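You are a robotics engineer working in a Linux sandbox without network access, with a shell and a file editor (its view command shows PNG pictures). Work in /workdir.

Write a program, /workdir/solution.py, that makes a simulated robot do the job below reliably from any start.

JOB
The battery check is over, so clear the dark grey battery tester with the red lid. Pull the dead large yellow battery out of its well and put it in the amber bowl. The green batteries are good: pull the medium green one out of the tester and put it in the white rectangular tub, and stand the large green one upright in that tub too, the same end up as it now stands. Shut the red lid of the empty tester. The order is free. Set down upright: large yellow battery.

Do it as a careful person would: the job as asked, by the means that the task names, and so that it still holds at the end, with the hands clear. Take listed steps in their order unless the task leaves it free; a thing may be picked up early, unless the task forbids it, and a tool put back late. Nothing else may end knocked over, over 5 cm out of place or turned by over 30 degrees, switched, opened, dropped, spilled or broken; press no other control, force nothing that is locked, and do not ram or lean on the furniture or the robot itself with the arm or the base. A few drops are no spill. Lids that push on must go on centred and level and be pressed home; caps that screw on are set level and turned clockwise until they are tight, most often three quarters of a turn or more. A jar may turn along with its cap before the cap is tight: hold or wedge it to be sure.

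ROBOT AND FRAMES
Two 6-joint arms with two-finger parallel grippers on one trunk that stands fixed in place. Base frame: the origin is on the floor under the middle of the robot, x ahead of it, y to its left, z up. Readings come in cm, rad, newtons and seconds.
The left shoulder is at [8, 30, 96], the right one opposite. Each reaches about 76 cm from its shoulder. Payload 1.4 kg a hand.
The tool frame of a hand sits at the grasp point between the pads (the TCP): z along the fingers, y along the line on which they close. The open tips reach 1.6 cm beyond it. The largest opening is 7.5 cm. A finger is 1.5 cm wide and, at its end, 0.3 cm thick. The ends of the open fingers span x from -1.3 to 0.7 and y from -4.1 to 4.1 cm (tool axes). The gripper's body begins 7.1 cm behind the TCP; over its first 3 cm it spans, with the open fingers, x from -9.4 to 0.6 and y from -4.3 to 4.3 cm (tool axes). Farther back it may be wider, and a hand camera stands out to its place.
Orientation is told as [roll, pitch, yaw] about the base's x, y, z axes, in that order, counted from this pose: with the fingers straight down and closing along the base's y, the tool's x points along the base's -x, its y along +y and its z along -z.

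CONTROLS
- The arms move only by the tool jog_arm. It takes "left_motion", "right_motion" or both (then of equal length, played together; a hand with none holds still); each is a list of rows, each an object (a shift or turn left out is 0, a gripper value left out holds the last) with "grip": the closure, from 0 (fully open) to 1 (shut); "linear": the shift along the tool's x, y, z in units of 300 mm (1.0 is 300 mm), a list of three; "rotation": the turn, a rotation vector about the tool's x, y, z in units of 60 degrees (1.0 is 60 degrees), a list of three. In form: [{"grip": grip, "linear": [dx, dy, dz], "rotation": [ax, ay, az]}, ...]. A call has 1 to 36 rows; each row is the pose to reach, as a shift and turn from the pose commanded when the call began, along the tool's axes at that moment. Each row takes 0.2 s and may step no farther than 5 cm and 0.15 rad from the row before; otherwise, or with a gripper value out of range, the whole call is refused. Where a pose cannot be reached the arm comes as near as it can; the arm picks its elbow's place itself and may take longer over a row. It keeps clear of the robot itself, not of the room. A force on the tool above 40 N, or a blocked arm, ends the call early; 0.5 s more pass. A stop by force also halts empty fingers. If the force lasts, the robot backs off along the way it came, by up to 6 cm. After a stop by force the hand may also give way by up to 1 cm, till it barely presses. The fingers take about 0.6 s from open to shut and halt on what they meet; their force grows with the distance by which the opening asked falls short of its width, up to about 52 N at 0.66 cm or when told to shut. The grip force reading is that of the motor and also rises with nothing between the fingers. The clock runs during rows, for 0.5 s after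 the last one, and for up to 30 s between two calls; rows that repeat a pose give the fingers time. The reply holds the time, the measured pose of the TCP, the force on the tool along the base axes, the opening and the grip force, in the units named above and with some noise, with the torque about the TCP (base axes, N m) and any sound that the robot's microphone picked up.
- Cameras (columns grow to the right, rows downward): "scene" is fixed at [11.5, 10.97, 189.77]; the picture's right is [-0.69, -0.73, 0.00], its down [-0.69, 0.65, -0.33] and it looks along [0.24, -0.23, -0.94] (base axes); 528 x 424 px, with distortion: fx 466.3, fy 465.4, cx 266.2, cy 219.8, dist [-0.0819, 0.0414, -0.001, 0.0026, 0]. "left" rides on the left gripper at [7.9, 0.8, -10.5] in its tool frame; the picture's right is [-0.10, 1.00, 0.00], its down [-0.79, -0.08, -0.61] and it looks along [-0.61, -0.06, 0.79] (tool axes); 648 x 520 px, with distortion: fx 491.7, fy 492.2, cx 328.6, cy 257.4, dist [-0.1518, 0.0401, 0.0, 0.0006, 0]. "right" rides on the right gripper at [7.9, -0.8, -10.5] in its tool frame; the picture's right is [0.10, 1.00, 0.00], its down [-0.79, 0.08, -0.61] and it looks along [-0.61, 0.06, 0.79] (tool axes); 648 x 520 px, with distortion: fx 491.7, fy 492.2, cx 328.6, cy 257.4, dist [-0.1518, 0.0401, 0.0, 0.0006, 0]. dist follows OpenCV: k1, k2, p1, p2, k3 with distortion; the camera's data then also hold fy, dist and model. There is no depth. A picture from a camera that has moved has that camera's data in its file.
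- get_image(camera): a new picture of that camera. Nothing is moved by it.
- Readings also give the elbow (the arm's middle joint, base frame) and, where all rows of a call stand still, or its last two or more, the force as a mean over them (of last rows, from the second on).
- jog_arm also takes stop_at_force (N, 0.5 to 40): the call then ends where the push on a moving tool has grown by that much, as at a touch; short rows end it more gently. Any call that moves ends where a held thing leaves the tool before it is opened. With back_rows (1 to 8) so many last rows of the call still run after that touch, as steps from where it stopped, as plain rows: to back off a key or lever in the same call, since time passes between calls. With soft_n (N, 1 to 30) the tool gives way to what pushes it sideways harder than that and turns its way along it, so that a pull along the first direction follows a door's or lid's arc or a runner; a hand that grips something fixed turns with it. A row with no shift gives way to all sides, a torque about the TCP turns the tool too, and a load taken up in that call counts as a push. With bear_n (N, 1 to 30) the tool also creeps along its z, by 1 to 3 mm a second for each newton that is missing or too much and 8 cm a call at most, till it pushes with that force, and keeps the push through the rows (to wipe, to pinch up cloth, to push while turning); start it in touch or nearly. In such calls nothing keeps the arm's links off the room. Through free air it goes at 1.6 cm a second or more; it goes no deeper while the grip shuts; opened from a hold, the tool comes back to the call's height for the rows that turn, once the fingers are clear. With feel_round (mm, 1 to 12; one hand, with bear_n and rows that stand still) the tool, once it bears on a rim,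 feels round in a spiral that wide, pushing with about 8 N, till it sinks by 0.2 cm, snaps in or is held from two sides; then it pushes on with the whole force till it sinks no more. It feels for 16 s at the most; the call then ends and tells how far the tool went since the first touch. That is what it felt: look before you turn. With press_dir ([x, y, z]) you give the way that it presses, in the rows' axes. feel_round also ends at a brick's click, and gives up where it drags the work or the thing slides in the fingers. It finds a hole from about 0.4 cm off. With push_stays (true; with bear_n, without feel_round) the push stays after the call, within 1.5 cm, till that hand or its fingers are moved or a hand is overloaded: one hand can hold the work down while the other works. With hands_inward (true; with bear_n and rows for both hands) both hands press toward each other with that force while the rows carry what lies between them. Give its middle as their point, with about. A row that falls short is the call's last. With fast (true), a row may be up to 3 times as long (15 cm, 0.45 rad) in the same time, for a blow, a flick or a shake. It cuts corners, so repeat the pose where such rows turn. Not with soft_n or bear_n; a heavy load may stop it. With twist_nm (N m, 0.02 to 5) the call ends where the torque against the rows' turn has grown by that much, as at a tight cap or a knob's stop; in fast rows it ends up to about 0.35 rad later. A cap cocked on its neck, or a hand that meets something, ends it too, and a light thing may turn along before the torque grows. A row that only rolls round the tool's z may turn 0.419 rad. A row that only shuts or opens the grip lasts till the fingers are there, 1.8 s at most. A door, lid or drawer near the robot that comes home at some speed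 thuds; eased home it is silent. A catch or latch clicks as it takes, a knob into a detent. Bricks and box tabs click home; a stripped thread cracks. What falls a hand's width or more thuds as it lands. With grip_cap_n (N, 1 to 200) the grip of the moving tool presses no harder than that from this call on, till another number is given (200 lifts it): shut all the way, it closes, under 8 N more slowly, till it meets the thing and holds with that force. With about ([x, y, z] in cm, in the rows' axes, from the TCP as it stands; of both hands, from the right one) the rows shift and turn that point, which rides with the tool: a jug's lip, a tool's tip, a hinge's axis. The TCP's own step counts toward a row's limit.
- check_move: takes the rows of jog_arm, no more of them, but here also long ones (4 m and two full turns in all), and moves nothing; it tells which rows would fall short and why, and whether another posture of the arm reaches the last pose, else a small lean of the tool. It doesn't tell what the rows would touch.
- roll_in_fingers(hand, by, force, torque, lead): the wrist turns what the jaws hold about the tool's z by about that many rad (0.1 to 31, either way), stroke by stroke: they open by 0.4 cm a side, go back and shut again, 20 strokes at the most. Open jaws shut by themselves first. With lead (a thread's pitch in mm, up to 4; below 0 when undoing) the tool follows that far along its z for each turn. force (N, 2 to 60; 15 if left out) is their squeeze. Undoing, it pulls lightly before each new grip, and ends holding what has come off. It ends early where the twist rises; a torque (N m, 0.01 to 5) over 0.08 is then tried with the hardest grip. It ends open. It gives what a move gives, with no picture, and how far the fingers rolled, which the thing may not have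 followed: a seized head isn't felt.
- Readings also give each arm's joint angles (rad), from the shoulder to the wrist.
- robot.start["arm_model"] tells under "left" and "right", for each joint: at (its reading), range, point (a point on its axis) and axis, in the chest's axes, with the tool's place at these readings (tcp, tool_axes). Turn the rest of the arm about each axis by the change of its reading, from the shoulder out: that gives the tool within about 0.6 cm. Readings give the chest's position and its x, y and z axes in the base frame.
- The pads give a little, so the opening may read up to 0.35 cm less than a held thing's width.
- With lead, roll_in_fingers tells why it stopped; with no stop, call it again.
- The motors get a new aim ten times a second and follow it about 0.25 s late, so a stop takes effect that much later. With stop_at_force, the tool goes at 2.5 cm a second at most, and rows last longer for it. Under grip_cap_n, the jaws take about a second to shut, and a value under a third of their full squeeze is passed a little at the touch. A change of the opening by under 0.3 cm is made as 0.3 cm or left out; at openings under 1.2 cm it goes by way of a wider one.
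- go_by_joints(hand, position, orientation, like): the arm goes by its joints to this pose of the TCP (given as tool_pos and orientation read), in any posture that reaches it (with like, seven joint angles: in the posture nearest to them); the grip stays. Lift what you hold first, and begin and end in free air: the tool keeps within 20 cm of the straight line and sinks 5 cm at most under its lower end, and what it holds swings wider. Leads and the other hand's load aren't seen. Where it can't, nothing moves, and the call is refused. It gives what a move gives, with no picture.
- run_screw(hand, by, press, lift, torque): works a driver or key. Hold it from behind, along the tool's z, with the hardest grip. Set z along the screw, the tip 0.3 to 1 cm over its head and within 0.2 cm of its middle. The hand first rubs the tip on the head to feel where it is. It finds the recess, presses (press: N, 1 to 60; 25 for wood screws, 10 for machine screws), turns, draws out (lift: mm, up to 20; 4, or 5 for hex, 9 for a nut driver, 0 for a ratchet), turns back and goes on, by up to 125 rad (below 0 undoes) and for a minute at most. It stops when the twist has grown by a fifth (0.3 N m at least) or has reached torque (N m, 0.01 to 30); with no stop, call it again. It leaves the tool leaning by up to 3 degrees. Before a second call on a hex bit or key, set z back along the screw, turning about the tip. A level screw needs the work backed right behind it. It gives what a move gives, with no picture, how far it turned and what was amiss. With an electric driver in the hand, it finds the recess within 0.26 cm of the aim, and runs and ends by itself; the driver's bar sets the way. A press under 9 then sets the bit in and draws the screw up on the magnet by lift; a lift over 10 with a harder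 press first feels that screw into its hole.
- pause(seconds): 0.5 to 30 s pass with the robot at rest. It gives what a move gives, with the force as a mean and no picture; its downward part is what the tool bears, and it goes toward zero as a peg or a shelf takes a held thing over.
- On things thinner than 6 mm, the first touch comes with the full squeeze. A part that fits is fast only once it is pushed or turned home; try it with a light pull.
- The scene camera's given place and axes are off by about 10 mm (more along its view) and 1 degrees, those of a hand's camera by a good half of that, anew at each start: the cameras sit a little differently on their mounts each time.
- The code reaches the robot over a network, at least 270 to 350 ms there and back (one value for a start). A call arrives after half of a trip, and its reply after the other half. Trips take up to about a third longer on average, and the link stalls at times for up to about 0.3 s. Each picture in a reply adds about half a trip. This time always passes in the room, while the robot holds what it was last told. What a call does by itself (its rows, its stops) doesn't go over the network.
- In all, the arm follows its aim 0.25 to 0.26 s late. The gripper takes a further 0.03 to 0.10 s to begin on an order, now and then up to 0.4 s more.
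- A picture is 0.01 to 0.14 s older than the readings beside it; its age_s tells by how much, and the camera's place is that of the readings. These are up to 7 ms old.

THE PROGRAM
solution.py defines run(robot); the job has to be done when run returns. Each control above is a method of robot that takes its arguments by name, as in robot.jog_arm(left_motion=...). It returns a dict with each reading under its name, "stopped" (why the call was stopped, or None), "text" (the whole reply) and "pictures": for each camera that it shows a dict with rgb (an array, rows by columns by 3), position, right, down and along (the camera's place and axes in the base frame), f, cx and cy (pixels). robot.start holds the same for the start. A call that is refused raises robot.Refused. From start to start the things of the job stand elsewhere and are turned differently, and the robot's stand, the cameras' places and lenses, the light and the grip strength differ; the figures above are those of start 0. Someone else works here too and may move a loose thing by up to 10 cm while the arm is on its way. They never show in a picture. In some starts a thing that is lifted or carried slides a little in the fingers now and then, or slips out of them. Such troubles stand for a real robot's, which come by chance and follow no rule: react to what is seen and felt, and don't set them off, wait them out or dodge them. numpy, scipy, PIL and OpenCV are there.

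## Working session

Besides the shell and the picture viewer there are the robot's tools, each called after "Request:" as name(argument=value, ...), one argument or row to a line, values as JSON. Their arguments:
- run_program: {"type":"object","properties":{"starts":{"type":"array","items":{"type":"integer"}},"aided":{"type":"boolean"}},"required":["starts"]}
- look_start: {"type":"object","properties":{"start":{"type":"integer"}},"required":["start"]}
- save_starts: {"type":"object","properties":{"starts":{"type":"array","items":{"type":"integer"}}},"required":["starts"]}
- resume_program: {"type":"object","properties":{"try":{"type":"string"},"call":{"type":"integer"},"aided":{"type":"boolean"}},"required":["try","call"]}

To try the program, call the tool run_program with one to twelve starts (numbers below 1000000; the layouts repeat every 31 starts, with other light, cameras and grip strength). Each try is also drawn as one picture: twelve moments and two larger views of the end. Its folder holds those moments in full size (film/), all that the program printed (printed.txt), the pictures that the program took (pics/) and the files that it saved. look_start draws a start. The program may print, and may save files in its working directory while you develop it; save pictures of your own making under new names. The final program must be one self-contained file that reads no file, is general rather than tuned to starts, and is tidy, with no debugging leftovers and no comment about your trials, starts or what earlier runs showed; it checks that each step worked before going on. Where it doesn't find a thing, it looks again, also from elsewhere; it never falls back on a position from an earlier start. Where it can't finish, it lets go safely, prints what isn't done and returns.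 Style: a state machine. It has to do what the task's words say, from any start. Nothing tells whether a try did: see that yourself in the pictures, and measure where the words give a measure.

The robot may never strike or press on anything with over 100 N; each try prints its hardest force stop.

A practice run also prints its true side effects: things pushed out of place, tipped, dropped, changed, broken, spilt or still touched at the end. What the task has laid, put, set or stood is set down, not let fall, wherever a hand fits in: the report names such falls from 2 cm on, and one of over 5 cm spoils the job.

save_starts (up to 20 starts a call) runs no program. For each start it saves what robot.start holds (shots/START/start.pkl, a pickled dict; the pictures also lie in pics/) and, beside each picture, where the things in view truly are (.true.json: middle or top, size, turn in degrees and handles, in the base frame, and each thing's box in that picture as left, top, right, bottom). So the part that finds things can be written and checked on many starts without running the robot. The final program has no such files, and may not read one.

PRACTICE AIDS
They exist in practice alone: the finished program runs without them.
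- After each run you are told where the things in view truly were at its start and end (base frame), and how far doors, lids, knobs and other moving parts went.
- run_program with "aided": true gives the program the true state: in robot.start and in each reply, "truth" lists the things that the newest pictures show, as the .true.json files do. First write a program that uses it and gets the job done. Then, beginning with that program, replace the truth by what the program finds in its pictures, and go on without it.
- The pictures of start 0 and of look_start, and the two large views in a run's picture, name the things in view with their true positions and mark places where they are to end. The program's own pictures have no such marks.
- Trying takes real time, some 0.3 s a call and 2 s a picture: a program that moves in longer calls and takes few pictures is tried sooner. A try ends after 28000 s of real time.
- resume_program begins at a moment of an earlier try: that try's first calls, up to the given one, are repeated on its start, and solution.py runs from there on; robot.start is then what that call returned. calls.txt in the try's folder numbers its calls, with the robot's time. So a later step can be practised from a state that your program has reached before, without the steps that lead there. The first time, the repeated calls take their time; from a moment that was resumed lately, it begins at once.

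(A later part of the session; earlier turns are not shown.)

Request:
run_program(
  starts=[1141,1142,1143,1144,1145,1146,1147,1148,1149,1150,1151,1152],
)

```text
start 1141: the program ran to its end; ended at 348 s after 206 calls; force stops 0; side effects: none; picture: runs/094_start1141/film.png
truly, at the start (base frame, cm): large battery middle [67.0, 8.4, 95.6], turned -90.0 degrees; amber bowl middle [56.2, 26.5, 93.6], turned 12.0 degrees; medium battery middle [67.0, 4.2, 96.2], turned -90.0 degrees; battery tub middle [55.1, -25.0, 93.4], turned -50.0 degrees; large battery middle [50.8, -0.8, 94.4], turned 63.0 degrees; battery tester lid middle [70.4, 5.0, 101.3], turned to 100.0 degrees (shut 0.0, open 100.0); battery tester middle [66.2, 5.0, 95.0], turned -90.0 degrees
truly, at the end (base frame, cm): large battery middle [57.0, 26.3, 95.0], turned -81.0 degrees; amber bowl middle [56.2, 26.5, 93.6], turned 12.0 degrees; medium battery middle [53.0, -22.0, 94.3], turned -126.0 degrees; battery tub middle [55.1, -25.0, 93.4], turned -50.0 degrees; large battery middle [57.7, -28.7, 94.8], turned 29.0 degrees; battery tester lid middle [67.5, 5.2, 99.2], turned to -0.0 degrees (shut 0.0, open 100.0); headlamp switch middle [61.7, -64.0, 98.2], slid to -0.0 (shut 0.0, open 0.2); headlamp head middle [61.0, -63.9, 95.0], turned to 0.0 degrees (shut 0.0, open 60.0)
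truly, parts that move: battery tester lid turns from 0 (shut) to 100 (open) degrees: 100 at the start, -0 to 100 on the way, -0 at the end; two-way radio weather key slides from 0 (shut) to 2 (open) mm: -0 at the start, -0 to -0 on the way, -0 at the end; two-way radio talk key slides from 0 (shut) to 2 (open) mm: -0 at the start, -0 to -0 on the way, -0 at the end; two-way radio power knob turns from 0 (shut) to 240 (open) degrees: 0 at the start, 0 to 0 on the way, 0 at the end; two-way radio two key slides from 0 (shut) to 1 (open) mm: -0 at the start, -0 to -0 on the way, -0 at the end; two-way radio one key slides from 0 (shut) to 1 (open) mm: -0 at the start, -0 to -0 on the way, -0 at the end; two-way radio three key slides from 0 (shut) to 1 (open) mm: -0 at the start, -0 to -0 on the way, -0 at the end; two-way radio five key slides from 0 (shut) to 1 (open) mm: -0 at the start, -0 to -0 on the way, -0 at the end
The job is done.

start 1142: the program ran to its end; ended at 322 s after 170 calls; force stops 0; side effects: none; picture: runs/094_start1142/film.png
truly, at the start (base frame, cm): large battery middle [67.0, 8.4, 95.6], turned -90.0 degrees; amber bowl middle [56.5, 25.4, 93.6], turned 177.0 degrees; medium battery middle [67.0, 4.2, 96.2], turned -90.0 degrees; battery tub middle [52.1, -21.4, 93.4], turned 95.0 degrees; large battery middle [57.1, 8.9, 94.4], turned 105.0 degrees; battery tester lid middle [70.4, 5.0, 101.3], turned to 100.0 degrees (shut 0.0, open 100.0); battery tester middle [66.2, 5.0, 95.0], turned -90.0 degrees
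truly, at the end (base frame, cm): large battery middle [57.6, 24.7, 95.0], turned -86.0 degrees; amber bowl middle [56.5, 25.4, 93.6], turned 177.0 degrees; medium battery middle [53.6, -25.1, 94.3], turned -124.0 degrees; battery tub middle [52.1, -21.4, 93.4], turned 95.0 degrees; large battery middle [52.9, -17.0, 94.8], turned 84.0 degrees; battery tester lid middle [67.0, 5.4, 99.2], turned to -0.0 degrees (shut 0.0, open 100.0); headlamp switch middle [61.7, -64.0, 98.2], slid to -0.0 (shut 0.0, open 0.2); headlamp head middle [61.0, -63.9, 95.0], turned to 0.0 degrees (shut 0.0, open 60.0)
truly, parts that move: battery tester lid turns from 0 (shut) to 100 (open) degrees: 100 at the start, -0 to 100 on the way, -0 at the end; tap lever turns from 0 (shut) to 35 (open) degrees: 0 at the start, 0 to 0 on the way, 0 at the end; headlamp switch slides from 0 (shut) to 2 (open) mm: -0 at the start, -0 to -0 on the way, -0 at the end; headlamp head turns from 0 (shut) to 60 (open) degrees: 0 at the start, 0 to 0 on the way, 0 at the end; two-way radio weather key slides from 0 (shut) to 2 (open) mm: -0 at the start, -0 to -0 on the way, -0 at the end; two-way radio one key slides from 0 (shut) to 1 (open) mm: -0 at the start, -0 to -0 on the way, -0 at the end; two-way radio four key slides from 0 (shut) to 1 (open) mm: -0 at the start, -0 to -0 on the way, -0 at the end; two-way radio two key slides from 0 (shut) to 1 (open) mm: -0 at the start, -0 to -0 on the way, -0 at the end
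The job is done.

start 1143: the program ran to its end; ended at 259 s after 140 calls; force stops 0; side effects: none; picture: runs/094_start1143/film.png
truly, at the start (base frame, cm): large battery middle [52.0, 13.4, 95.6], turned -90.0 degrees; amber bowl middle [41.5, 34.6, 93.6], turned 88.0 degrees; medium battery middle [52.0, 9.2, 96.2], turned -90.0 degrees; battery tub middle [41.4, -18.9, 93.4], turned 144.0 degrees; large battery middle [42.3, 4.1, 94.4], turned -169.0 degrees; battery tester lid middle [55.4, 10.0, 101.3], turned to 100.0 degrees (shut 0.0, open 100.0); headlamp head middle [46.0, -58.9, 95.0], turned to 0.0 degrees (shut 0.0, open 60.0); battery tester middle [51.2, 10.0, 95.0], turned -90.0 degrees; led candle middle [59.1, 47.4, 99.4], turned 10.0 degrees; headlamp band middle [54.0, -65.7, 93.1], its own corners [[48.3, -63.0, 91.5], [49.1, -55.4, 91.5], [49.1, -55.4, 94.7], [48.3, -63.0, 94.7]], 18% lying open; bunch of bananas middle [62.8, -42.6, 107.7], turned -90.0 degrees; banana stand middle [65.2, -40.8, 106.5], turned -90.0 degrees
truly, at the end (base frame, cm): large battery middle [43.0, 33.6, 95.0], turned -72.0 degrees; amber bowl middle [41.5, 34.6, 93.6], turned 88.0 degrees; medium battery middle [39.3, -16.6, 94.3], turned -127.0 degrees; battery tub middle [41.4, -18.9, 93.4], turned 144.0 degrees; large battery middle [46.7, -20.8, 94.8], turned 164.0 degrees; battery tester lid middle [52.5, 10.1, 99.2], turned to -0.0 degrees (shut 0.0, open 100.0); headlamp switch middle [46.7, -59.0, 98.2], slid to -0.0 (shut 0.0, open 0.2); headlamp head middle [46.0, -58.9, 95.0], turned to 0.0 degrees (shut 0.0, open 60.0); headlamp middle [50.4, -59.4, 95.8], turned -96.0 degrees; led candle middle [59.1, 47.4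, 99.4], turned 10.0 degrees; bunch of bananas middle [62.8, -42.6, 107.7], turned -90.0 degrees; led candle middle [59.4, -58.5, 100.6], turned 110.0 degrees; short flashlight switch middle [44.9, -73.9, 95.8], slid to -0.0 (shut 0.0, open 0.2); headlamp band middle [54.0, -65.7, 93.1], its own corners [[48.3, -63.0, 91.5], [49.1, -55.4, 91.5], [49.1, -55.4, 94.7], [48.3, -63.0, 94.7]], 18% lying open; banana stand middle [65.2, -40.8, 106.5], turned -90.0 degrees; short flashlight middle [45.5, -75.7, 98.8], turned -160.0 degrees
truly, parts that move: battery tester lid turns from 0 (shut) to 100 (open) degrees: 100 at the start, -0 to 100 on the way, -0 at the end; headlamp head turns from 0 (shut) to 60 (open) degrees: 0 at the start, 0 to 0 on the way, 0 at the end; two-way radio talk key slides from 0 (shut) to 2 (open) mm: -0 at the start, -0 to -0 on the way, -0 at the end; two-way radio power knob turns from 0 (shut) to 240 (open) degrees: 0 at the start, 0 to 0 on the way, 0 at the end; two-way radio weather key slides from 0 (shut) to 2 (open) mm: -0 at the start, -0 to -0 on the way, -0 at the end; two-way radio one key slides from 0 (shut) to 1 (open) mm: -0 at the start, -0 to -0 on the way, -0 at the end; two-way radio four key slides from 0 (shut) to 1 (open) mm: -0 at the start, -0 to -0 on the way, -0 at the end; two-way radio two key slides from 0 (shut) to 1 (open) mm: -0 at the start, -0 to -0 on the way, -0 at the end
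The job is done.

start 1144: the program ran to its end; ended at 493 s after 268 calls; force stops 0; side effects: none; picture: runs/094_start1144/film.png
truly, at the start (base frame, cm): large battery middle [67.0, 18.4, 95.6], turned -90.0 degrees; amber bowl middle [64.2, 36.9, 93.6], turned -172.0 degrees; medium battery middle [67.0, 14.2, 96.2], turned -90.0 degrees; battery tub middle [54.1, -15.3, 93.4], turned 82.0 degrees; large battery middle [51.2, 7.0, 94.4], turned -24.0 degrees; battery tester lid middle [70.4, 15.0, 101.3], turned to 100.0 degrees (shut 0.0, open 100.0); battery tester middle [66.2, 15.0, 95.0], turned -90.0 degrees; headlamp head middle [61.0, -53.9, 95.0], turned to 0.0 degrees (shut 0.0, open 60.0); led candle middle [74.1, 52.4, 99.4], turned 10.0 degrees; headlamp middle [65.4, -54.4, 95.8], turned -96.0 degrees
truly, at the end (base frame, cm): large battery middle [65.6, 36.9, 95.0], turned -71.0 degrees; amber bowl middle [64.2, 36.9, 93.6], turned -172.0 degrees; medium battery middle [52.3, -17.4, 94.3], turned -129.0 degrees; battery tub middle [54.3, -17.0, 93.4], turned 78.0 degrees; large battery middle [56.1, -11.9, 94.8], turned -180.0 degrees; battery tester lid middle [67.4, 15.3, 99.2], turned to -0.0 degrees (shut 0.0, open 100.0); headlamp switch middle [61.7, -54.0, 98.2], slid to -0.0 (shut 0.0, open 0.2); headlamp head middle [61.0, -53.9, 95.0], turned to 0.0 degrees (shut 0.0, open 60.0); tail cap middle [60.5, -70.7, 107.2], turned -160.0 degrees; short flashlight switch middle [59.9, -68.9, 95.8], slid to -0.0 (shut 0.0, open 0.2)
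truly, parts that move: battery tester lid turns from 0 (shut) to 100 (open) degrees: 100 at the start, -0 to 100 on the way, -0 at the end; headlamp head turns from 0 (shut) to 60 (open) degrees: 0 at the start, 0 to 0 on the way, 0 at the end; headlamp switch slides from 0 (shut) to 2 (open) mm: -0 at the start, -0 to -0 on the way, -0 at the end; short flashlight switch slides from 0 (shut) to 2 (open) mm: -0 at the start, -0 to -0 on the way, -0 at the end; two-way radio power knob turns from 0 (shut) to 240 (open) degrees: 0 at the start, 0 to 0 on the way, 0 at the end; two-way radio weather key slides from 0 (shut) to 2 (open) mm: -0 at the start, -0 to -0 on the way, -0 at the end; two-way radio talk key slides from 0 (shut) to 2 (open) mm: -0 at the start, -0 to -0 on the way, -0 at the end; two-way radio one key slides from 0 (shut) to 1 (open) mm: -0 at the start, -0 to -0 on the way, -0 at the end
carry: the right arm stopped: stopped in row 9 (right hand): the held thing left the tool; the commanded pose is now the measured one
reach: the large green battery has moved
The job is done.

start 1145: the program ran to its end; ended at 441 s after 244 calls; force stops 0; side effects: none; picture: runs/094_start1145/film.png
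truly, at the start (base frame, cm): large battery middle [67.0, 18.4, 95.6], turned -90.0 degrees; amber bowl middle [66.2, 35.4, 93.6], turned -76.0 degrees; medium battery middle [67.0, 14.2, 96.2], turned -90.0 degrees; battery tub middle [57.7, -15.4, 93.4], turned -158.0 degrees; large battery middle [51.4, 14.7, 94.4], turned 178.0 degrees; battery tester lid middle [70.4, 15.0, 101.3], turned to 100.0 degrees (shut 0.0, open 100.0); battery tester middle [66.2, 15.0, 95.0], turned -90.0 degrees; headlamp head middle [61.0, -53.9, 95.0], turned to 0.0 degrees (shut 0.0, open 60.0); headlamp middle [65.4, -54.4, 95.8], turned -96.0 degrees; led candle middle [75.6, -12.7, 99.3], turned 60.0 degrees; led candle middle [74.1, 52.4, 99.4], turned 10.0 degrees; headlamp band middle [69.0, -60.7, 93.1], its own corners [[63.3, -58.0, 91.5], [64.1, -50.4, 91.5], [64.1, -50.4, 94.7], [63.3, -58.0, 94.7]], 18% lying open; bunch of bananas middle [77.8, -37.6, 107.7], turned -90.0 degrees; banana stand middle [80.2, -35.8, 106.5], turned -90.0 degrees; led candle middle [74.4, -53.5, 100.6], turned 110.0 degrees
truly, at the end (base frame, cm): large battery middle [67.3, 35.4, 95.0], turned -74.0 degrees; amber bowl middle [66.2, 35.4, 93.6], turned -76.0 degrees; medium battery middle [62.7, -13.0, 94.3], turned 169.0 degrees; battery tub middle [57.7, -15.4, 93.4], turned -158.0 degrees; large battery middle [54.6, -16.7, 94.8], turned 146.0 degrees; battery tester lid middle [67.3, 15.2, 99.2], turned to -0.0 degrees (shut 0.0, open 100.0); headlamp switch middle [61.7, -54.0, 98.2], slid to -0.0 (shut 0.0, open 0.2); headlamp head middle [61.0, -53.9, 95.0], turned to 0.0 degrees (shut 0.0, open 60.0); tail cap middle [60.5, -70.7, 107.2], turned -160.0 degrees
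truly, parts that move: battery tester lid turns from 0 (shut) to 100 (open) degrees: 100 at the start, -0 to 100 on the way, -0 at the end; headlamp head turns from 0 (shut) to 60 (open) degrees: 0 at the start, 0 to 0 on the way, 0 at the end; two-way radio talk key slides from 0 (shut) to 2 (open) mm: -0 at the start, -0 to -0 on the way, -0 at the end; two-way radio power knob turns from 0 (shut) to 240 (open) degrees: 0 at the start, 0 to 0 on the way, 0 at the end; two-way radio weather key slides from 0 (shut) to 2 (open) mm: -0 at the start, -0 to -0 on the way, -0 at the end; two-way radio one key slides from 0 (shut) to 1 (open) mm: -0 at the start, -0 to -0 on the way, -0 at the end; two-way radio two key slides from 0 (shut) to 1 (open) mm: -0 at the start, -0 to -0 on the way, -0 at the end; two-way radio four key slides from 0 (shut) to 1 (open) mm: -0 at the start, -0 to -0 on the way, -0 at the end
reach: the medium green battery has moved
The job is done.

start 1146: the program ran to its end; ended at 276 s after 149 calls; force stops 0; side effects: none; picture: runs/094_start1146/film.png
truly, at the start (base frame, cm): large battery middle [57.0, 8.4, 95.6], turned -90.0 degrees; amber bowl middle [49.1, 24.5, 93.6], turned -7.0 degrees; medium battery middle [57.0, 4.2, 96.2], turned -90.0 degrees; battery tub middle [44.6, -23.6, 93.4], turned 91.0 degrees; large battery middle [56.4, -7.2, 94.4], turned -123.0 degrees; battery tester lid middle [60.4, 5.0, 101.3], turned to 100.0 degrees (shut 0.0, open 100.0); headlamp switch middle [51.7, -64.0, 98.2], slid to -0.0 (shut 0.0, open 0.2); headlamp head middle [51.0, -63.9, 95.0], turned to 0.0 degrees (shut 0.0, open 60.0); led candle middle [64.1, 42.4, 99.4], turned 10.0 degrees; battery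 tester middle [56.2, 5.0, 95.0], turned -90.0 degrees; headlamp middle [55.4, -64.4, 95.8], turned -96.0 degrees; tail cap middle [50.5, -80.7, 107.2], turned -160.0 degrees; headlamp band middle [59.0, -70.7, 93.1], its own corners [[53.3, -68.0, 91.5], [54.1, -60.4, 91.5], [54.1, -60.4, 94.7], [53.3, -68.0, 94.7]], 18% lying open; short flashlight middle [50.5, -80.7, 98.8], turned -160.0 degrees; led candle middle [64.4, -63.5, 100.6], turned 110.0 degrees; bunch of bananas middle [67.8, -47.6, 107.7], turned -90.0 degrees
truly, at the end (base frame, cm): large battery middle [50.1, 23.5, 95.0], turned -85.0 degrees; amber bowl middle [49.1, 24.5, 93.6], turned -7.0 degrees; medium battery middle [45.7, -26.6, 94.3], turned -107.0 degrees; battery tub middle [44.7, -23.6, 93.4], turned 91.0 degrees; large battery middle [45.2, -18.5, 94.8], turned -133.0 degrees; battery tester lid middle [57.6, 5.1, 99.2], turned to -0.0 degrees (shut 0.0, open 100.0); headlamp switch middle [51.7, -64.0, 98.2], slid to -0.0 (shut 0.0, open 0.2); headlamp head middle [51.0, -63.9, 95.0], turned to 0.0 degrees (shut 0.0, open 60.0); headlamp middle [55.4, -64.4, 95.8], turned -96.0 degrees; led candle middle [64.1, 42.4, 99.4], turned 10.0 degrees; bunch of bananas middle [67.8, -47.6, 107.7], turned -90.0 degrees; led candle middle [64.4, -63.5, 100.6], turned 110.0 degrees; tail cap middle [50.5, -80.7, 107.2], turned -160.0 degrees
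truly, parts that move: battery tester lid turns from 0 (shut) to 100 (open) degrees: 100 at the start, -0 to 100 on the way, -0 at the end; headlamp switch slides from 0 (shut) to 2 (open) mm: -0 at the start, -0 to -0 on the way, -0 at the end; headlamp head turns from 0 (shut) to 60 (open) degrees: 0 at the start, 0 to 0 on the way, 0 at the end; two-way radio weather key slides from 0 (shut) to 2 (open) mm: -0 at the start, -0 to -0 on the way, -0 at the end; two-way radio talk key slides from 0 (shut) to 2 (open) mm: -0 at the start, -0 to -0 on the way, -0 at the end; tap lever turns from 0 (shut) to 35 (open) degrees: 0 at the start, 0 to 0 on the way, 0 at the end; two-way radio one key slides from 0 (shut) to 1 (open) mm: -0 at the start, -0 to -0 on the way, -0 at the end; two-way radio four key slides from 0 (shut) to 1 (open) mm: -0 at the start, -0 to -0 on the way, -0 at the end
The job is done.

start 1147: the program ran to its end; ended at 248 s after 147 calls; force stops 0; side effects: none; picture: runs/094_start1147/film.png
truly, at the start (base frame, cm): large battery middle [52.0, -6.6, 95.6], turned -90.0 degrees; amber bowl middle [51.6, 9.9, 93.6], turned -72.0 degrees; medium battery middle [52.0, -10.8, 96.2], turned -90.0 degrees; battery tub middle [44.2, -32.2, 93.4], turned -9.0 degrees; large battery middle [39.8, -19.0, 94.4], turned 147.0 degrees; battery tester lid middle [55.4, -10.0, 101.3], turned to 100.0 degrees (shut 0.0, open 100.0); led candle middle [59.1, 27.4, 99.4], turned 10.0 degrees; bunch of bananas middle [62.6, 46.3, 108.7], turned -90.0 degrees; led candle middle [60.6, -37.7, 99.3], turned 60.0 degrees; banana stand middle [65.1, 45.7, 106.5], turned -90.0 degrees; bunch of bananas middle [62.8, -62.6,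 107.7], turned -90.0 degrees
truly, at the end (base frame, cm): large battery middle [53.2, 9.4, 95.0], turned -56.0 degrees; amber bowl middle [51.6, 9.9, 93.6], turned -72.0 degrees; medium battery middle [41.4, -30.3, 94.3], turned -103.0 degrees; battery tub middle [44.2, -32.2, 93.4], turned -9.0 degrees; large battery middle [48.5, -31.9, 94.8], turned 152.0 degrees; battery tester lid middle [52.4, -10.2, 99.2], turned to -0.0 degrees (shut 0.0, open 100.0); led candle middle [60.6, -37.7, 99.3], turned 60.0 degrees; bunch of bananas middle [62.6, 46.3, 108.7], turned -90.0 degrees; led candle middle [59.1, 27.4, 99.4], turned 10.0 degrees; banana stand middle [65.1, 45.7, 106.5], turned -90.0 degrees; bunch of bananas middle [62.8, -62.6, 107.7], turned -90.0 degrees; headlamp head middle [46.0, -78.9, 95.0], turned to 0.0 degrees (shut 0.0, open 60.0); battery tester middle [50.9, -10.2, 95.0], turned -89.0 degrees
truly, parts that move: battery tester lid turns from 0 (shut) to 100 (open) degrees: 100 at the start, -0 to 100 on the way, -0 at the end; headlamp head turns from 0 (shut) to 60 (open) degrees: 0 at the start, 0 to 0 on the way, 0 at the end; two-way radio talk key slides from 0 (shut) to 2 (open) mm: -0 at the start, -0 to -0 on the way, -0 at the end; two-way radio clear key slides from 0 (shut) to 1 (open) mm: -0 at the start, -0 to -0 on the way, -0 at the end; two-way radio zero key slides from 0 (shut) to 1 (open) mm: -0 at the start, -0 to -0 on the way, -0 at the end; two-way radio enter key slides from 0 (shut) to 1 (open) mm: -0 at the start, -0 to -0 on the way, -0 at the end; two-way radio weather key slides from 0 (shut) to 2 (open) mm: -0 at the start, -0 to -0 on the way, -0 at the end; two-way radio one key slides from 0 (shut) to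 1 (open) mm: -0 at the start, -0 to -0 on the way, -0 at the end
The job is done.

start 1148: the program ran to its end; ended at 353 s after 188 calls; force stops 0; side effects: none; picture: runs/094_start1148/film.png
truly, at the start (base frame, cm): large battery middle [67.0, 18.4, 95.6], turned -90.0 degrees; amber bowl middle [66.9, 36.1, 93.6], turned -91.0 degrees; medium battery middle [67.0, 14.2, 96.2], turned -90.0 degrees; battery tub middle [58.6, -10.3, 93.4], turned 84.0 degrees; large battery middle [49.9, 5.0, 94.4], turned -103.0 degrees; battery tester lid middle [70.4, 15.0, 101.3], turned to 100.0 degrees (shut 0.0, open 100.0); battery tester middle [66.2, 15.0, 95.0], turned -90.0 degrees; headlamp head middle [61.0, -53.9, 95.0], turned to 0.0 degrees (shut 0.0, open 60.0); headlamp middle [65.4, -54.4, 95.8], turned -96.0 degrees; led candle middle [75.6, -12.7, 99.3], turned 60.0 degrees; led candle middle [74.1, 52.4, 99.4], turned 10.0 degrees; headlamp band middle [69.0, -60.7, 93.1], its own corners [[63.3, -58.0, 91.5], [64.1, -50.4, 91.5], [64.1, -50.4, 94.7], [63.3, -58.0, 94.7]], 18% lying open; bunch of bananas middle [77.8, -37.6, 107.7], turned -90.0 degrees; banana stand middle [80.2, -35.8, 106.5], turned -90.0 degrees; led candle middle [74.4, -53.5, 100.6], turned 110.0 degrees
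truly, at the end (base frame, cm): large battery middle [67.5, 34.7, 95.0], turned -74.0 degrees; amber bowl middle [66.9, 36.1, 93.6], turned -91.0 degrees; medium battery middle [55.4, -12.4, 94.3], turned -114.0 degrees; battery tub middle [58.6, -10.3, 93.4], turned 84.0 degrees; large battery middle [59.7, -4.8, 94.8], turned -128.0 degrees; battery tester lid middle [67.2, 15.2, 99.2], turned to -0.0 degrees (shut 0.0, open 100.0); headlamp switch middle [61.7, -54.0, 98.2], slid to -0.0 (shut 0.0, open 0.2); headlamp head middle [61.0, -53.9, 95.0], turned to 0.0 degrees (shut 0.0, open 60.0); tail cap middle [60.5, -70.7, 107.2], turned -160.0 degrees; headlamp middle [65.4, -54.4, 95.8], turned -96.0 degrees; short flashlight switch middle [59.9, -68.9, 95.8], slid to -0.0 (shut 0.0, open 0.2)
truly, parts that move: battery tester lid turns from 0 (shut) to 100 (open) degrees: 100 at the start, -0 to 100 on the way, -0 at the end; headlamp head turns from 0 (shut) to 60 (open) degrees: 0 at the start, 0 to 0 on the way, 0 at the end; headlamp switch slides from 0 (shut) to 2 (open) mm: -0 at the start, -0 to -0 on the way, -0 at the end; tap lever turns from 0 (shut) to 35 (open) degrees: 0 at the start, 0 to 0 on the way, 0 at the end; soap pump head slides from 0 (shut) to 14 (open) mm: -0 at the start, -0 to -0 on the way, -0 at the end; two-way radio weather key slides from 0 (shut) to 2 (open) mm: -0 at the start, -0 to -0 on the way, -0 at the end; two-way radio one key slides from 0 (shut) to 1 (open) mm: -0 at the start, -0 to -0 on the way, -0 at the end; two-way radio four key slides from 0 (shut) to 1 (open) mm: -0 at the start, -0 to -0 on the way, -0 at the end
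reach: the large green battery has moved
reach: the large green battery has moved
The job is done.

start 1149: the program ran to its end; ended at 334 s after 179 calls; force stops 0; side effects: none; picture: runs/094_start1149/film.png
truly, at the start (base frame, cm): large battery middle [67.0, 18.4, 95.6], turned -90.0 degrees; amber bowl middle [57.0, 40.9, 93.6], turned -159.0 degrees; medium battery middle [67.0, 14.2, 96.2], turned -90.0 degrees; battery tub middle [58.0, -15.6, 93.4], turned -20.0 degrees; large battery middle [54.0, 14.0, 94.4], turned 87.0 degrees; battery tester lid middle [70.4, 15.0, 101.3], turned to 100.0 degrees (shut 0.0, open 100.0); battery tester middle [66.2, 15.0, 95.0], turned -90.0 degrees; led candle middle [75.6, -12.7, 99.3], turned 60.0 degrees; led candle middle [74.1, 52.4, 99.4], turned 10.0 degrees; bunch of bananas middle [77.8, -37.6, 107.7], turned -90.0 degrees; banana stand middle [80.2, -35.8, 106.5], turned -90.0 degrees
truly, at the end (base frame, cm): large battery middle [57.3, 40.1, 95.0], turned -68.0 degrees; amber bowl middle [57.0, 40.9, 93.6], turned -159.0 degrees; medium battery middle [54.8, -14.6, 94.3], turned -116.0 degrees; battery tub middle [58.0, -15.6, 93.4], turned -20.0 degrees; large battery middle [62.7, -16.3, 94.8], turned 92.0 degrees; battery tester lid middle [67.3, 15.2, 99.2], turned to -0.0 degrees (shut 0.0, open 100.0); headlamp switch middle [61.7, -54.0, 98.2], slid to -0.0 (shut 0.0, open 0.2); headlamp head middle [61.0, -53.9, 95.0], turned to 0.0 degrees (shut 0.0, open 60.0); tail cap middle [60.5, -70.7, 107.2], turned -160.0 degrees; short flashlight switch middle [59.9, -68.9, 95.8], slid to -0.0 (shut 0.0, open 0.2); headlamp middle [65.4, -54.4, 95.8], turned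 -96.0 degrees
truly, parts that move: battery tester lid turns from 0 (shut) to 100 (open) degrees: 100 at the start, -0 to 100 on the way, -0 at the end; two-way radio weather key slides from 0 (shut) to 2 (open) mm: -0 at the start, -0 to -0 on the way, -0 at the end; two-way radio talk key slides from 0 (shut) to 2 (open) mm: -0 at the start, -0 to -0 on the way, -0 at the end; two-way radio power knob turns from 0 (shut) to 240 (open) degrees: 0 at the start, 0 to 0 on the way, 0 at the end; tap lever turns from 0 (shut) to 35 (open) degrees: 0 at the start, 0 to 0 on the way, 0 at the end; two-way radio one key slides from 0 (shut) to 1 (open) mm: -0 at the start, -0 to -0 on the way, -0 at the end; two-way radio four key slides from 0 (shut) to 1 (open) mm: -0 at the start, -0 to -0 on the way, -0 at the end; two-way radio seven key slides from 0 (shut) to 1 (open) mm: -0 at the start, -0 to -0 on the way, -0 at the end
reach: the large green battery has moved
The job is done.

start 1150: the program ran to its end; ended at 349 s after 194 calls; force stops 0; side effects: none; picture: runs/094_start1150/film.png
truly, at the start (base frame, cm): large battery middle [67.0, 18.4, 95.6], turned -90.0 degrees; amber bowl middle [60.0, 37.0, 93.6], turned 85.0 degrees; medium battery middle [67.0, 14.2, 96.2], turned -90.0 degrees; battery tub middle [60.8, -12.8, 93.4], turned -81.0 degrees; large battery middle [54.0, 11.7, 94.4], turned -51.0 degrees; battery tester lid middle [70.4, 15.0, 101.3], turned to 100.0 degrees (shut 0.0, open 100.0); battery tester middle [66.2, 15.0, 95.0], turned -90.0 degrees; led candle middle [75.6, -12.7, 99.3], turned 60.0 degrees; led candle middle [74.1, 52.4, 99.4], turned 10.0 degrees; bunch of bananas middle [77.8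, -37.6, 107.7], turned -90.0 degrees; banana stand middle [80.2, -35.8, 106.5], turned -90.0 degrees
truly, at the end (base frame, cm): large battery middle [61.2, 36.4, 95.0], turned -72.0 degrees; amber bowl middle [60.0, 37.0, 93.6], turned 85.0 degrees; medium battery middle [61.9, -15.5, 94.3], turned -114.0 degrees; battery tub middle [60.8, -12.8, 93.4], turned -81.0 degrees; large battery middle [60.4, -7.6, 94.8], turned -76.0 degrees; battery tester lid middle [67.3, 15.2, 99.2], turned to -0.0 degrees (shut 0.0, open 100.0); headlamp switch middle [61.7, -54.0, 98.2], slid to -0.0 (shut 0.0, open 0.2); headlamp head middle [61.0, -53.9, 95.0], turned to 0.0 degrees (shut 0.0, open 60.0); tail cap middle [60.5, -70.7, 107.2], turned -160.0 degrees; short flashlight switch middle [59.9, -68.9, 95.8], slid to -0.0 (shut 0.0, open 0.2); headlamp middle [65.4, -54.4, 95.8], turned -96.0 degrees
truly, parts that move: battery tester lid turns from 0 (shut) to 100 (open) degrees: 100 at the start, -0 to 100 on the way, -0 at the end; two-way radio power knob turns from 0 (shut) to 240 (open) degrees: 0 at the start, 0 to 0 on the way, 0 at the end; tap lever turns from 0 (shut) to 35 (open) degrees: 0 at the start, 0 to 0 on the way, 0 at the end; headlamp switch slides from 0 (shut) to 2 (open) mm: -0 at the start, -0 to -0 on the way, -0 at the end; headlamp head turns from 0 (shut) to 60 (open) degrees: 0 at the start, 0 to 0 on the way, 0 at the end; two-way radio weather key slides from 0 (shut) to 2 (open) mm: -0 at the start, -0 to -0 on the way, -0 at the end; two-way radio one key slides from 0 (shut) to 1 (open) mm: -0 at the start, -0 to -0 on the way, -0 at the end; two-way radio four key slides from 0 (shut) to 1 (open) mm: -0 at the start, -0 to -0 on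 the way, -0 at the end
The job is done.

start 1151: the program ran to its end; ended at 278 s after 167 calls; force stops 0; side effects: none; picture: runs/094_start1151/film.png
truly, at the start (base frame, cm): large battery middle [67.0, 18.4, 95.6], turned -90.0 degrees; amber bowl middle [65.9, 33.1, 93.6], turned -92.0 degrees; medium battery middle [67.0, 14.2, 96.2], turned -90.0 degrees; battery tub middle [60.2, -13.8, 93.4], turned 73.0 degrees; large battery middle [55.6, 10.9, 94.4], turned 31.0 degrees; battery tester lid middle [70.4, 15.0, 101.3], turned to 100.0 degrees (shut 0.0, open 100.0); battery tester middle [66.2, 15.0, 95.0], turned -90.0 degrees; led candle middle [75.6, -12.7, 99.3], turned 60.0 degrees; led candle middle [74.1, 52.4, 99.4], turned 10.0 degrees; headlamp band middle [69.0, -60.7, 93.1], its own corners [[63.3, -58.0, 91.5], [64.1, -50.4, 91.5], [64.1, -50.4, 94.7], [63.3, -58.0, 94.7]], 18% lying open; bunch of bananas middle [77.8, -37.6, 107.7], turned -90.0 degrees; banana stand middle [80.2, -35.8, 106.5], turned -90.0 degrees
truly, at the end (base frame, cm): large battery middle [67.0, 33.4, 95.0], turned -77.0 degrees; amber bowl middle [65.9, 33.1, 93.6], turned -92.0 degrees; medium battery middle [58.8, -11.1, 94.3], turned -121.0 degrees; battery tub middle [60.2, -13.8, 93.4], turned 73.0 degrees; large battery middle [62.0, -7.8, 94.8], turned 13.0 degrees; battery tester lid middle [67.2, 15.2, 99.2], turned to -0.0 degrees (shut 0.0, open 100.0); headlamp switch middle [61.7, -54.0, 98.2], slid to -0.0 (shut 0.0, open 0.2); headlamp head middle [61.0, -53.9, 95.0], turned to 0.0 degrees (shut 0.0, open 60.0); tail cap middle [60.5, -70.7, 107.2], turned -160.0 degrees; short flashlight switch middle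 [59.9, -68.9, 95.8], slid to -0.0 (shut 0.0, open 0.2); headlamp middle [65.4, -54.4, 95.8], turned -96.0 degrees
truly, parts that move: battery tester lid turns from 0 (shut) to 100 (open) degrees: 100 at the start, -0 to 100 on the way, -0 at the end; two-way radio talk key slides from 0 (shut) to 2 (open) mm: -0 at the start, -0 to -0 on the way, -0 at the end; two-way radio power knob turns from 0 (shut) to 240 (open) degrees: 0 at the start, 0 to 0 on the way, 0 at the end; tap lever turns from 0 (shut) to 35 (open) degrees: 0 at the start, 0 to 0 on the way, 0 at the end; soap pump head slides from 0 (shut) to 14 (open) mm: -0 at the start, -0 to -0 on the way, -0 at the end; two-way radio weather key slides from 0 (shut) to 2 (open) mm: -0 at the start, -0 to -0 on the way, -0 at the end; two-way radio one key slides from 0 (shut) to 1 (open) mm: -0 at the start, -0 to -0 on the way, -0 at the end; two-way radio four key slides from 0 (shut) to 1 (open) mm: -0 at the start, -0 to -0 on the way, -0 at the end
The job is done.

start 1152: the program ran to its end; ended at 302 s after 161 calls; force stops 0; side effects: none; picture: runs/094_start1152/film.png
truly, at the start (base frame, cm): large battery middle [67.0, 8.4, 95.6], turned -90.0 degrees; amber bowl middle [54.7, 30.0, 93.6], turned 12.0 degrees; medium battery middle [67.0, 4.2, 96.2], turned -90.0 degrees; battery tub middle [57.2, -17.0, 93.4], turned 136.0 degrees; large battery middle [50.0, 3.9, 94.4], turned -118.0 degrees; battery tester lid middle [70.4, 5.0, 101.3], turned to 100.0 degrees (shut 0.0, open 100.0); led candle middle [75.6, -22.7, 99.3], turned 60.0 degrees; battery tester middle [66.2, 5.0, 95.0], turned -90.0 degrees
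truly, at the end (base frame, cm): large battery middle [55.8, 28.8, 95.0], turned -81.0 degrees; amber bowl middle [54.7, 30.0, 93.6], turned 12.0 degrees; medium battery middle [54.5, -14.5, 94.3], turned -109.0 degrees; battery tub middle [57.2, -17.0, 93.4], turned 136.0 degrees; large battery middle [61.2, -18.8, 94.8], turned -145.0 degrees; battery tester lid middle [66.7, 5.5, 99.2], turned to -0.0 degrees (shut 0.0, open 100.0); headlamp switch middle [61.7, -64.0, 98.2], slid to -0.0 (shut 0.0, open 0.2); headlamp head middle [61.0, -63.9, 95.0], turned to 0.0 degrees (shut 0.0, open 60.0)
truly, parts that move: battery tester lid turns from 0 (shut) to 100 (open) degrees: 100 at the start, -0 to 100 on the way, -0 at the end; headlamp head turns from 0 (shut) to 60 (open) degrees: 0 at the start, 0 to 0 on the way, 0 at the end; two-way radio talk key slides from 0 (shut) to 2 (open) mm: -0 at the start, -0 to -0 on the way, -0 at the end; two-way radio power knob turns from 0 (shut) to 240 (open) degrees: 0 at the start, 0 to 0 on the way, 0 at the end; two-way radio weather key slides from 0 (shut) to 2 (open) mm: -0 at the start, -0 to -0 on the way, -0 at the end; two-way radio one key slides from 0 (shut) to 1 (open) mm: -0 at the start, -0 to -0 on the way, -0 at the end; two-way radio four key slides from 0 (shut) to 1 (open) mm: -0 at the start, -0 to -0 on the way, -0 at the end; two-way radio seven key slides from 0 (shut) to 1 (open) mm: -0 at the start, -0 to -0 on the way, -0 at the end
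The job is done.
```

```bash
cd /workdir && python3 dev/endshots.py 094 v/ends094.png 1141:50.8,-0.8:57.7,-28.7 1142:57.1,8.9:52.9,-17 1143:42.3,4.1:46.7,-20.8 1144:51.2,7:56.1,-11.9 1145:51.4,14.7:54.6,-16.7 1146:56.4,-7.2:45.2,-18.5 1147:39.8,-19:48.5,-31.9 1148:49.9,5:59.7,-4.8 1149:54,14:62.7,-16.3 1150:54,11.7:60.4,-7.6 1151:55.6,10.9:62,-7.8 1152:50,3.9:61.2,-18.8; cmp solution.py dev/final_candidate_4.py && cmp solution.py runs/094_start1152/solution.py && echo same; cat src/30_vision.py
```

```text
same
# ---------------------------------------------------------------- pictures

LABEL_TINTS = {"green": (-2.2, 2.2, 0.0), "yellow": (-1.2, 2.7, -1.5)}


def camera_pose(picture):
    axes = np.c_[picture["right"], picture["down"], picture["along"]]
    return Pose(np.array(picture["position"], float), rot(rotvec(axes)))


def ramp(value, low, high):
    return np.clip((value - low) / (high - low), 0, 1)


def sample(image, pixels):
    return map_coordinates(image, [pixels[..., 1], pixels[..., 0]], order=1, mode="nearest")


class View:
    """A picture with its camera's pose and a map for each colour that is looked for."""

    def __init__(self, picture, camera=None, blur=0.6):
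        self.picture, self.camera = picture, camera or camera_pose(picture)
        self.focal = np.array([picture["f"], picture.get("fy", picture["f"])])
        self.centre = np.array([picture["cx"], picture["cy"]])
        self.dist = np.array(picture.get("dist", np.zeros(5)), float)
        self.image = image = cv2.GaussianBlur(picture["rgb"].astype(np.float32), (0, 0), blur)
        self.hidden, self.screens = np.zeros(image.shape[:2], bool), []
        r, g, b = np.moveaxis(image / (image.max(2, keepdims=True) + 12), 2, 0)
        light, cast = np.log(image.mean(2) + 8) / 1.2, max(np.median(g - r), -0.06)
        self.maps = {
            "red": ramp(r - g - 0.6 * np.abs(g - b), 0.1, 0.36),
            "orange": ramp(r - b, 0.3, 0.5) * ramp(r - g, 0.1, 0.2) * ramp(g - b, 0.03, 0.1),
            "yellow": ramp(np.minimum(r, g) - b - 0.8 * np.maximum(np.abs(r - g) - 0.2, 0), 0.15, 0.5),
            "green": ramp(g - r - cast - 1.5 * np.maximum(b - g, 0), 0.08, 0.3),
            "pale": light,
            "dark": -light,
            "bare": light,
        }

    def label_view(self, colour, distance):
        """This view with a map for labels that far away, in which their print is filled in."""
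        size = 2 * int(0.4 * self.focal[0] / distance) + 1
        disc = cv2.getStructuringElement(cv2.MORPH_ELLIPSE, (size, size))
        tint = self.image @ np.float32(LABEL_TINTS[colour]) / (cv2.GaussianBlur(self.image.max(2), (0, 0), 10) + 12)
        view = copy(self)
        view.maps = {**self.maps, colour: 0.55 * np.tanh(cv2.morphologyEx(tint, cv2.MORPH_CLOSE, disc) / 0.45)}
        return view

    def project(self, points):
        local = self.camera.inner(points)
        depth = np.maximum(local[..., 2], 0.1)
        x, y = local[..., 0] / depth, local[..., 1] / depth
        k1, k2, p1, p2, k3 = self.dist
        r2 = np.minimum(x * x + y * y, 1.5)
        gain = 1 + r2 * (k1 + r2 * (k2 + r2 * k3))
        return self.centre + self.focal * np.stack([x * (gain + 2 * p1 * y) + p2 * (r2 + 2 * x * x),
                                                    y * (gain + 2 * p2 * x) + p1 * (r2 + 2 * y * y)], -1)

    def on_plane(self, pixel, height):
        """The point at that height which the pixel shows, or None if it looks over the plane."""
        flat = ((np.array(pixel, float) - self.centre) / self.focal).reshape(1, 1, 2)
        ray = self.camera.R @ np.r_[cv2.undistortPoints(flat, np.eye(3), self.dist).ravel(), 1]
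        length = (height - self.camera.p[2]) / (ray[2] or 1e-9)
        return self.camera.p + length * ray if 0 < length < 200 else None

    def shows(self, pixels):
        size = np.array(self.hidden.shape[::-1])
        column, row = np.moveaxis(np.clip(pixels, 0, size - 1).astype(int), -1, 0)
        return ((pixels > 2) & (pixels < size - 3)).all(-1) & ~self.hidden[row, column]

    def screened(self, points):
        """Which of these points lie behind one of the things listed as screens."""
        behind = np.zeros(len(points), bool)
        for model, pose in self.screens:
            eye = pose.inner(self.camera.p)
            for part in model.parts:
                length = part.hit(eye, pose.inner(points) - eye)
                behind |= (length > 0) & (length < 1)
        return behind

    def sees(self, points):
        return self.shows(self.project(points)) & ~self.screened(points)


class HandView(View):
    """A picture from a hand camera, in which the gripper hides a part."""

    def __init__(self, picture, hand, joints):
        super().__init__(picture, blur=0.9)
        self.hand, self.joints, self.width = hand, joints, hand.width
        self.place()

    def place(self):
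        """Set the camera's pose and the gripper's mask from the hand's present calibration."""
        self.tool = self.hand.true(self.joints)
        self.camera = self.tool @ self.hand.mount
        mask = np.zeros(self.hidden.shape, np.uint8)
        for corners in Fingers(self.width).faces():
            rim = np.vstack([np.linspace(a, b, 6) for a, b in zip(corners, np.roll(corners, -1, 0))])
            cv2.fillPoly(mask, [self.project(self.tool.outer(rim)).astype(np.int32)], 1)
        self.hidden = cv2.dilate(mask, np.ones((7, 7), np.uint8)) > 0


# ---------------------------------------------------------------- shapes

class Box:
    def __init__(self, colour, low, high, pose=ORIGIN):
        self.colour, self.ends, self.pose = colour, np.array([low, high], float), pose

    def hit(self, eye, rays):
        rays = rays @ self.pose.R
        along = (self.ends - self.pose.inner(eye))[:, None] / np.where(np.abs(rays) < 1e-9, 1e-9, rays)
        enter, leave = along.min(0).max(1), along.max(0).min(1)
        return np.where(enter <= leave, enter, np.inf)

    def edges(self, eye):
        points, ways = [], []
        for axis, way in enumerate(np.eye(3)):
            low, high = self.ends[:, axis]
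            steps = np.linspace(low, high, max(2, int((high - low) / 0.4) + 1))[1:-1]
            for picks in ((0, 0), (0, 1), (1, 0), (1, 1)):
                corner = self.ends[np.roll((0,) + picks, axis), range(3)] * (1 - way)
                points.append(corner + steps[:, None] * way)
                ways.append(np.tile(way, (len(steps), 1)))
        return self.pose.outer(np.vstack(points)), np.vstack(ways) @ self.pose.R.T


class Cylinder:
    def __init__(self, colour, radius, low, high, centre=(0, 0)):
        self.colour, self.radius, self.ends, self.centre = colour, radius, (low, high), np.r_[centre, 0.0]

    def hit(self, eye, rays):
        eye = eye - self.centre
        a, b = (rays[:, :2] ** 2).sum(1) + 1e-12, rays[:, :2] @ eye[:2]
        square = b * b - a * (eye[:2] @ eye[:2] - self.radius ** 2)
        half = np.sqrt(np.maximum(square, 0))
        caps = (np.array(self.ends) - eye[2])[:, None] / np.where(np.abs(rays[:, 2]) < 1e-9, 1e-9, rays[:, 2])
        enter, leave = np.maximum((-b - half) / a, caps.min(0)), np.minimum((half - b) / a, caps.max(0))
        return np.where((square > 0) & (enter <= leave), enter, np.inf)

    def edges(self, eye):
        eye = eye - self.centre
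        graze = np.arccos(min(1, self.radius / (norm(eye[:2]) + 1e-9)))
        heights = np.linspace(*self.ends, max(4, int((self.ends[1] - self.ends[0]) / 0.2) + 2))[1:-1]
        angles = bearing(eye) + np.linspace(0, 2 * np.pi, 32, endpoint=False)
        ring = np.c_[np.cos(angles), np.sin(angles), 0 * angles]
        points = [self.radius * heading(bearing(eye) + turn) + heights[:, None] * UP for turn in (-graze, graze)]
        points += [self.radius * ring + end * UP for end in self.ends]
        ways = [np.tile(UP, (2 * len(heights), 1))] + [np.cross(UP, ring)] * 2
        return np.vstack(points) + self.centre, np.vstack(ways)


class Model:
    """Coloured solids. Where two colours meet in a view, the first of them in COLOURS marks the edge.

    A bare part may be lighter or darker than what lies behind it; a plain one only hides things.
    """

    COLOURS = ("red", "yellow", "green", "pale", "dark", "bare", "plain")
    DARK, BARE, PLAIN = 4, 5, 6

    def __init__(self, parts):
        self.parts = parts
        self.ranks = np.array([self.COLOURS.index(part.colour) for part in parts])

    def cast(self, eye, points):
        """Colour rank and index of the part that each line of sight meets first; past the last if none."""
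        lengths = np.array([part.hit(eye, points - eye) for part in self.parts])
        first, met = lengths.argmin(0), np.isfinite(lengths.min(0))
        return np.where(met, self.ranks[first], len(self.COLOURS)), np.where(met, first, len(self.parts))

    def outline(self, eye):
        """Points on the edges seen from eye, the way out of their colour, and that colour's rank."""
        edges = [part.edges(eye) for part in self.parts]
        points = np.vstack([edge[0] for edge in edges])
        owner = np.repeat(range(len(edges)), [len(edge[0]) for edge in edges])
        normals = unit(np.cross(np.vstack([edge[1] for edge in edges]), points - eye))
        (a, part_a), (b, part_b) = self.cast(eye, points + 0.01 * normals), self.cast(eye, points - 0.01 * normals)
        first, second = np.minimum(a, b), np.maximum(a, b)
        keep = (a != b) & ((part_a == owner) | (part_b == owner)) & (first < self.PLAIN)
        keep &= (first != self.DARK) | (second != self.PLAIN)
        return points[keep], (normals * np.where(a < b, -1, 1)[:, None])[keep], first[keep]


class Fingers:
    """The outline of the two fingers as the hand's own camera sees it, in the tool frame."""

    CORNERS = np.array([[-5.26, 0, -5.0], [-0.66, 0, 1.57], [0.63, 0, 1.6], [0.63, 0.27, 1.6],
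                        [0.66, 0.74, -1.11], [0.68, 2.55, -5.5], [0.68, 2.6, -7.5], [0.68, 0, -7.5]])
    POINTS_PER_EDGE = (16, 3, 2, 8, 10)

    def __init__(self, width):
        self.sides = [(self.CORNERS + [0, width / 2, 0]) * [1, side, 1] for side in (-1, 1)]

    def faces(self):
        palm = np.array([[0.6, -6, -5.9], [0.6, 6, -5.9], [0.6, 6, -10], [0.6, -6, -10]])
        return self.sides + [corners[[0, 1, 2, 7]] for corners in self.sides] + [palm]

    def outline(self, eye):
        points, normals = [], []
        for side, corners in zip((-1, 1), self.sides):
            for a, b, count in zip(corners, corners[1:], self.POINTS_PER_EDGE):
                points.append(np.linspace(a, b, 2 * count + 1)[1::2])
                normals.append(side * unit(np.cross(b - a, points[-1] - eye)))
        points = np.vstack(points)
        return points, np.vstack(normals), np.full(len(points), Model.DARK)


# ---------------------------------------------------------------- fitting shapes to pictures

def trace(view, model, pose):
    """The model's outline in the picture: its points, their pixels, outward normals and colour ranks."""
    points, normals, ranks = model.outline(pose.inner(view.camera.p))
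    pixels = view.project(pose.outer(points))
    return points, pixels, unit(view.project(pose.outer(points + 0.05 * normals)) - pixels), ranks


def find_edges(view, model, pose, reach):
    """Look across the outline for the edges. Gives points, edge pixels, normals and edge strengths."""
    points, pixels, normals, ranks = trace(view, model, pose)
    seen = view.sees(pose.outer(points))
    points, pixels, normals, ranks = points[seen], pixels[seen], normals[seen], ranks[seen]
    steps = np.arange(-reach - 1, reach + 1.01, 0.5)
    profile = np.zeros((len(points), len(steps)))
    for rank in set(ranks):
        own = ranks == rank
        profile[own] = sample(view.maps[Model.COLOURS[rank]], pixels[own, None] + steps[:, None] * normals[own, None])
    fall, steps = profile[:, :-4] - profile[:, 4:], steps[2:-2]
    fall[ranks == Model.BARE] = 2 * np.abs(fall[ranks == Model.BARE])
    best = np.clip((fall * np.exp(-0.5 * (steps / reach) ** 2)).argmax(1), 1, len(steps) - 2)
    before, peak, after = (fall[range(len(best)), best + k] for k in (-1, 0, 1))
    offset = steps[best] + 0.25 * np.clip((before - after) / np.minimum(before - 2 * peak + after, -1e-9), -2, 2)
    strength = ramp(peak, 0.06, 0.25) * np.where(ranks > 2, 0.6, 1)
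    return points, pixels + offset[:, None] * normals, normals, strength


def fit(sights, pose, pivot, spread, reaches=(16, 12, 8, 5, 4, 3), start=None):
    """Move a pose until the models lie on their edges in the (view, model) sights.

    The rows of spread are the likely shifts and turns (about pivot). The search begins at
    the place of start, if given. Gives the pose and the share of the outline that was found.
    """
    def moved(amounts):
        twist = amounts @ spread
        return pose.turned(twist[3:], pivot).shifted(twist[:3])

    def gaps(amounts):
        now = moved(amounts)
        return np.concatenate([((view.project(now.outer(points)) - pixels) * normals).sum(1)
                               for (view, _), (points, pixels, normals, _) in zip(sights, edges)])

    amounts, free = np.linalg.pinv(spread[:, :3].T) @ ((start or pose).p - pose.p), np.eye(len(spread))
    for reach in reaches:
        edges = [find_edges(view, model, moved(amounts), reach) for view, model in sights]
        strength = np.concatenate([edge[3] for edge in edges])
        if len(strength) < 20:
            return pose, 0.0
        for _ in range(3):
            gap = gaps(amounts)
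            slope = np.array([gaps(amounts + 1e-3 * step) - gap for step in free]) / 1e-3
            weighted = slope * strength ** 2 / ((reach / 4) ** 2 + gap ** 2)
            amounts = amounts - np.linalg.solve(weighted @ slope.T + free, weighted @ gap + amounts)
    return moved(amounts), np.mean((np.abs(gaps(amounts)) < reaches[-1] / 2) & (strength > 0.15))


def spread_of(shifts, turns, axes=np.eye(3)):
    return np.diag(np.r_[shifts, turns]) @ np.kron(np.eye(2), axes.T)


def slide(view, model, pose, span, cell):
    """The pixel shift, within span, at which the model's outline meets most contrast, and that contrast."""
    points, pixels, normals, ranks = trace(view, model, pose)
    ranks = np.where(view.screened(pose.outer(points)), -1, ranks)
    count = int(span / cell)
    score = np.zeros((2 * count + 1,) * 2)
    for rank in set(ranks) - {-1}:
        image = cv2.GaussianBlur(view.maps[Model.COLOURS[rank]], (0, 0), 0.7 * cell)[::cell, ::cell]
        free = ~view.hidden[::cell, ::cell]
        image, free = (np.pad(layer, 2 * count + 3) for layer in (image * (0.4 if rank > 2 else 1), free))
        for pixel, normal in zip(pixels[ranks == rank] / cell + count + 3, normals[ranks == rank]):
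            ends = np.round([pixel - 1.5 * normal, pixel + 1.5 * normal]).astype(int)
            if ends.min() >= 0 and (ends.max(0) + 2 * count < image.shape[::-1]).all():
                inner, outer = (np.s_[row:row + 2 * count + 1, column:column + 2 * count + 1] for column, row in ends)
                contrast = (image[inner] - image[outer]) * (free[inner] & free[outer])
                score += np.abs(contrast) if rank == Model.BARE else contrast
    row, column = np.unravel_index(score.argmax(), score.shape)
    return (np.array([column, row]) - count) * cell, score.max() / max(len(pixels), 1)


def fit_mount(hand, views):
    """Measure where the hand's camera sits from the outline of the fingers in its pictures."""
    grid = np.stack(np.meshgrid(*[np.arange(-2, 2.01, 0.2)] * 3), -1).reshape(-1, 3)
    score, sights = -0.4 * norm(grid) ** 2, []
    for view in views:
        view, fingers = View(view.picture, hand.told_mount, blur=1.0), Fingers(view.width)
        points, _, normals, _ = trace(view, fingers, ORIGIN)
        pixels = view.project(points + grid[:, None])
        contrast = sample(view.maps["dark"], pixels - 5 * normals) - sample(view.maps["dark"], pixels + 5 * normals)
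        score += np.clip(contrast, -0.2, 0.5).sum(1)
        sights.append((view, fingers))
    start = ORIGIN.shifted(grid[score.argmax()])
    tool, found = fit(sights, start, hand.told_mount.p, spread_of([0.6] * 3, [0.012] * 3), (14, 10, 6, 4, 3))
    return tool.inverse() @ hand.told_mount, found
```

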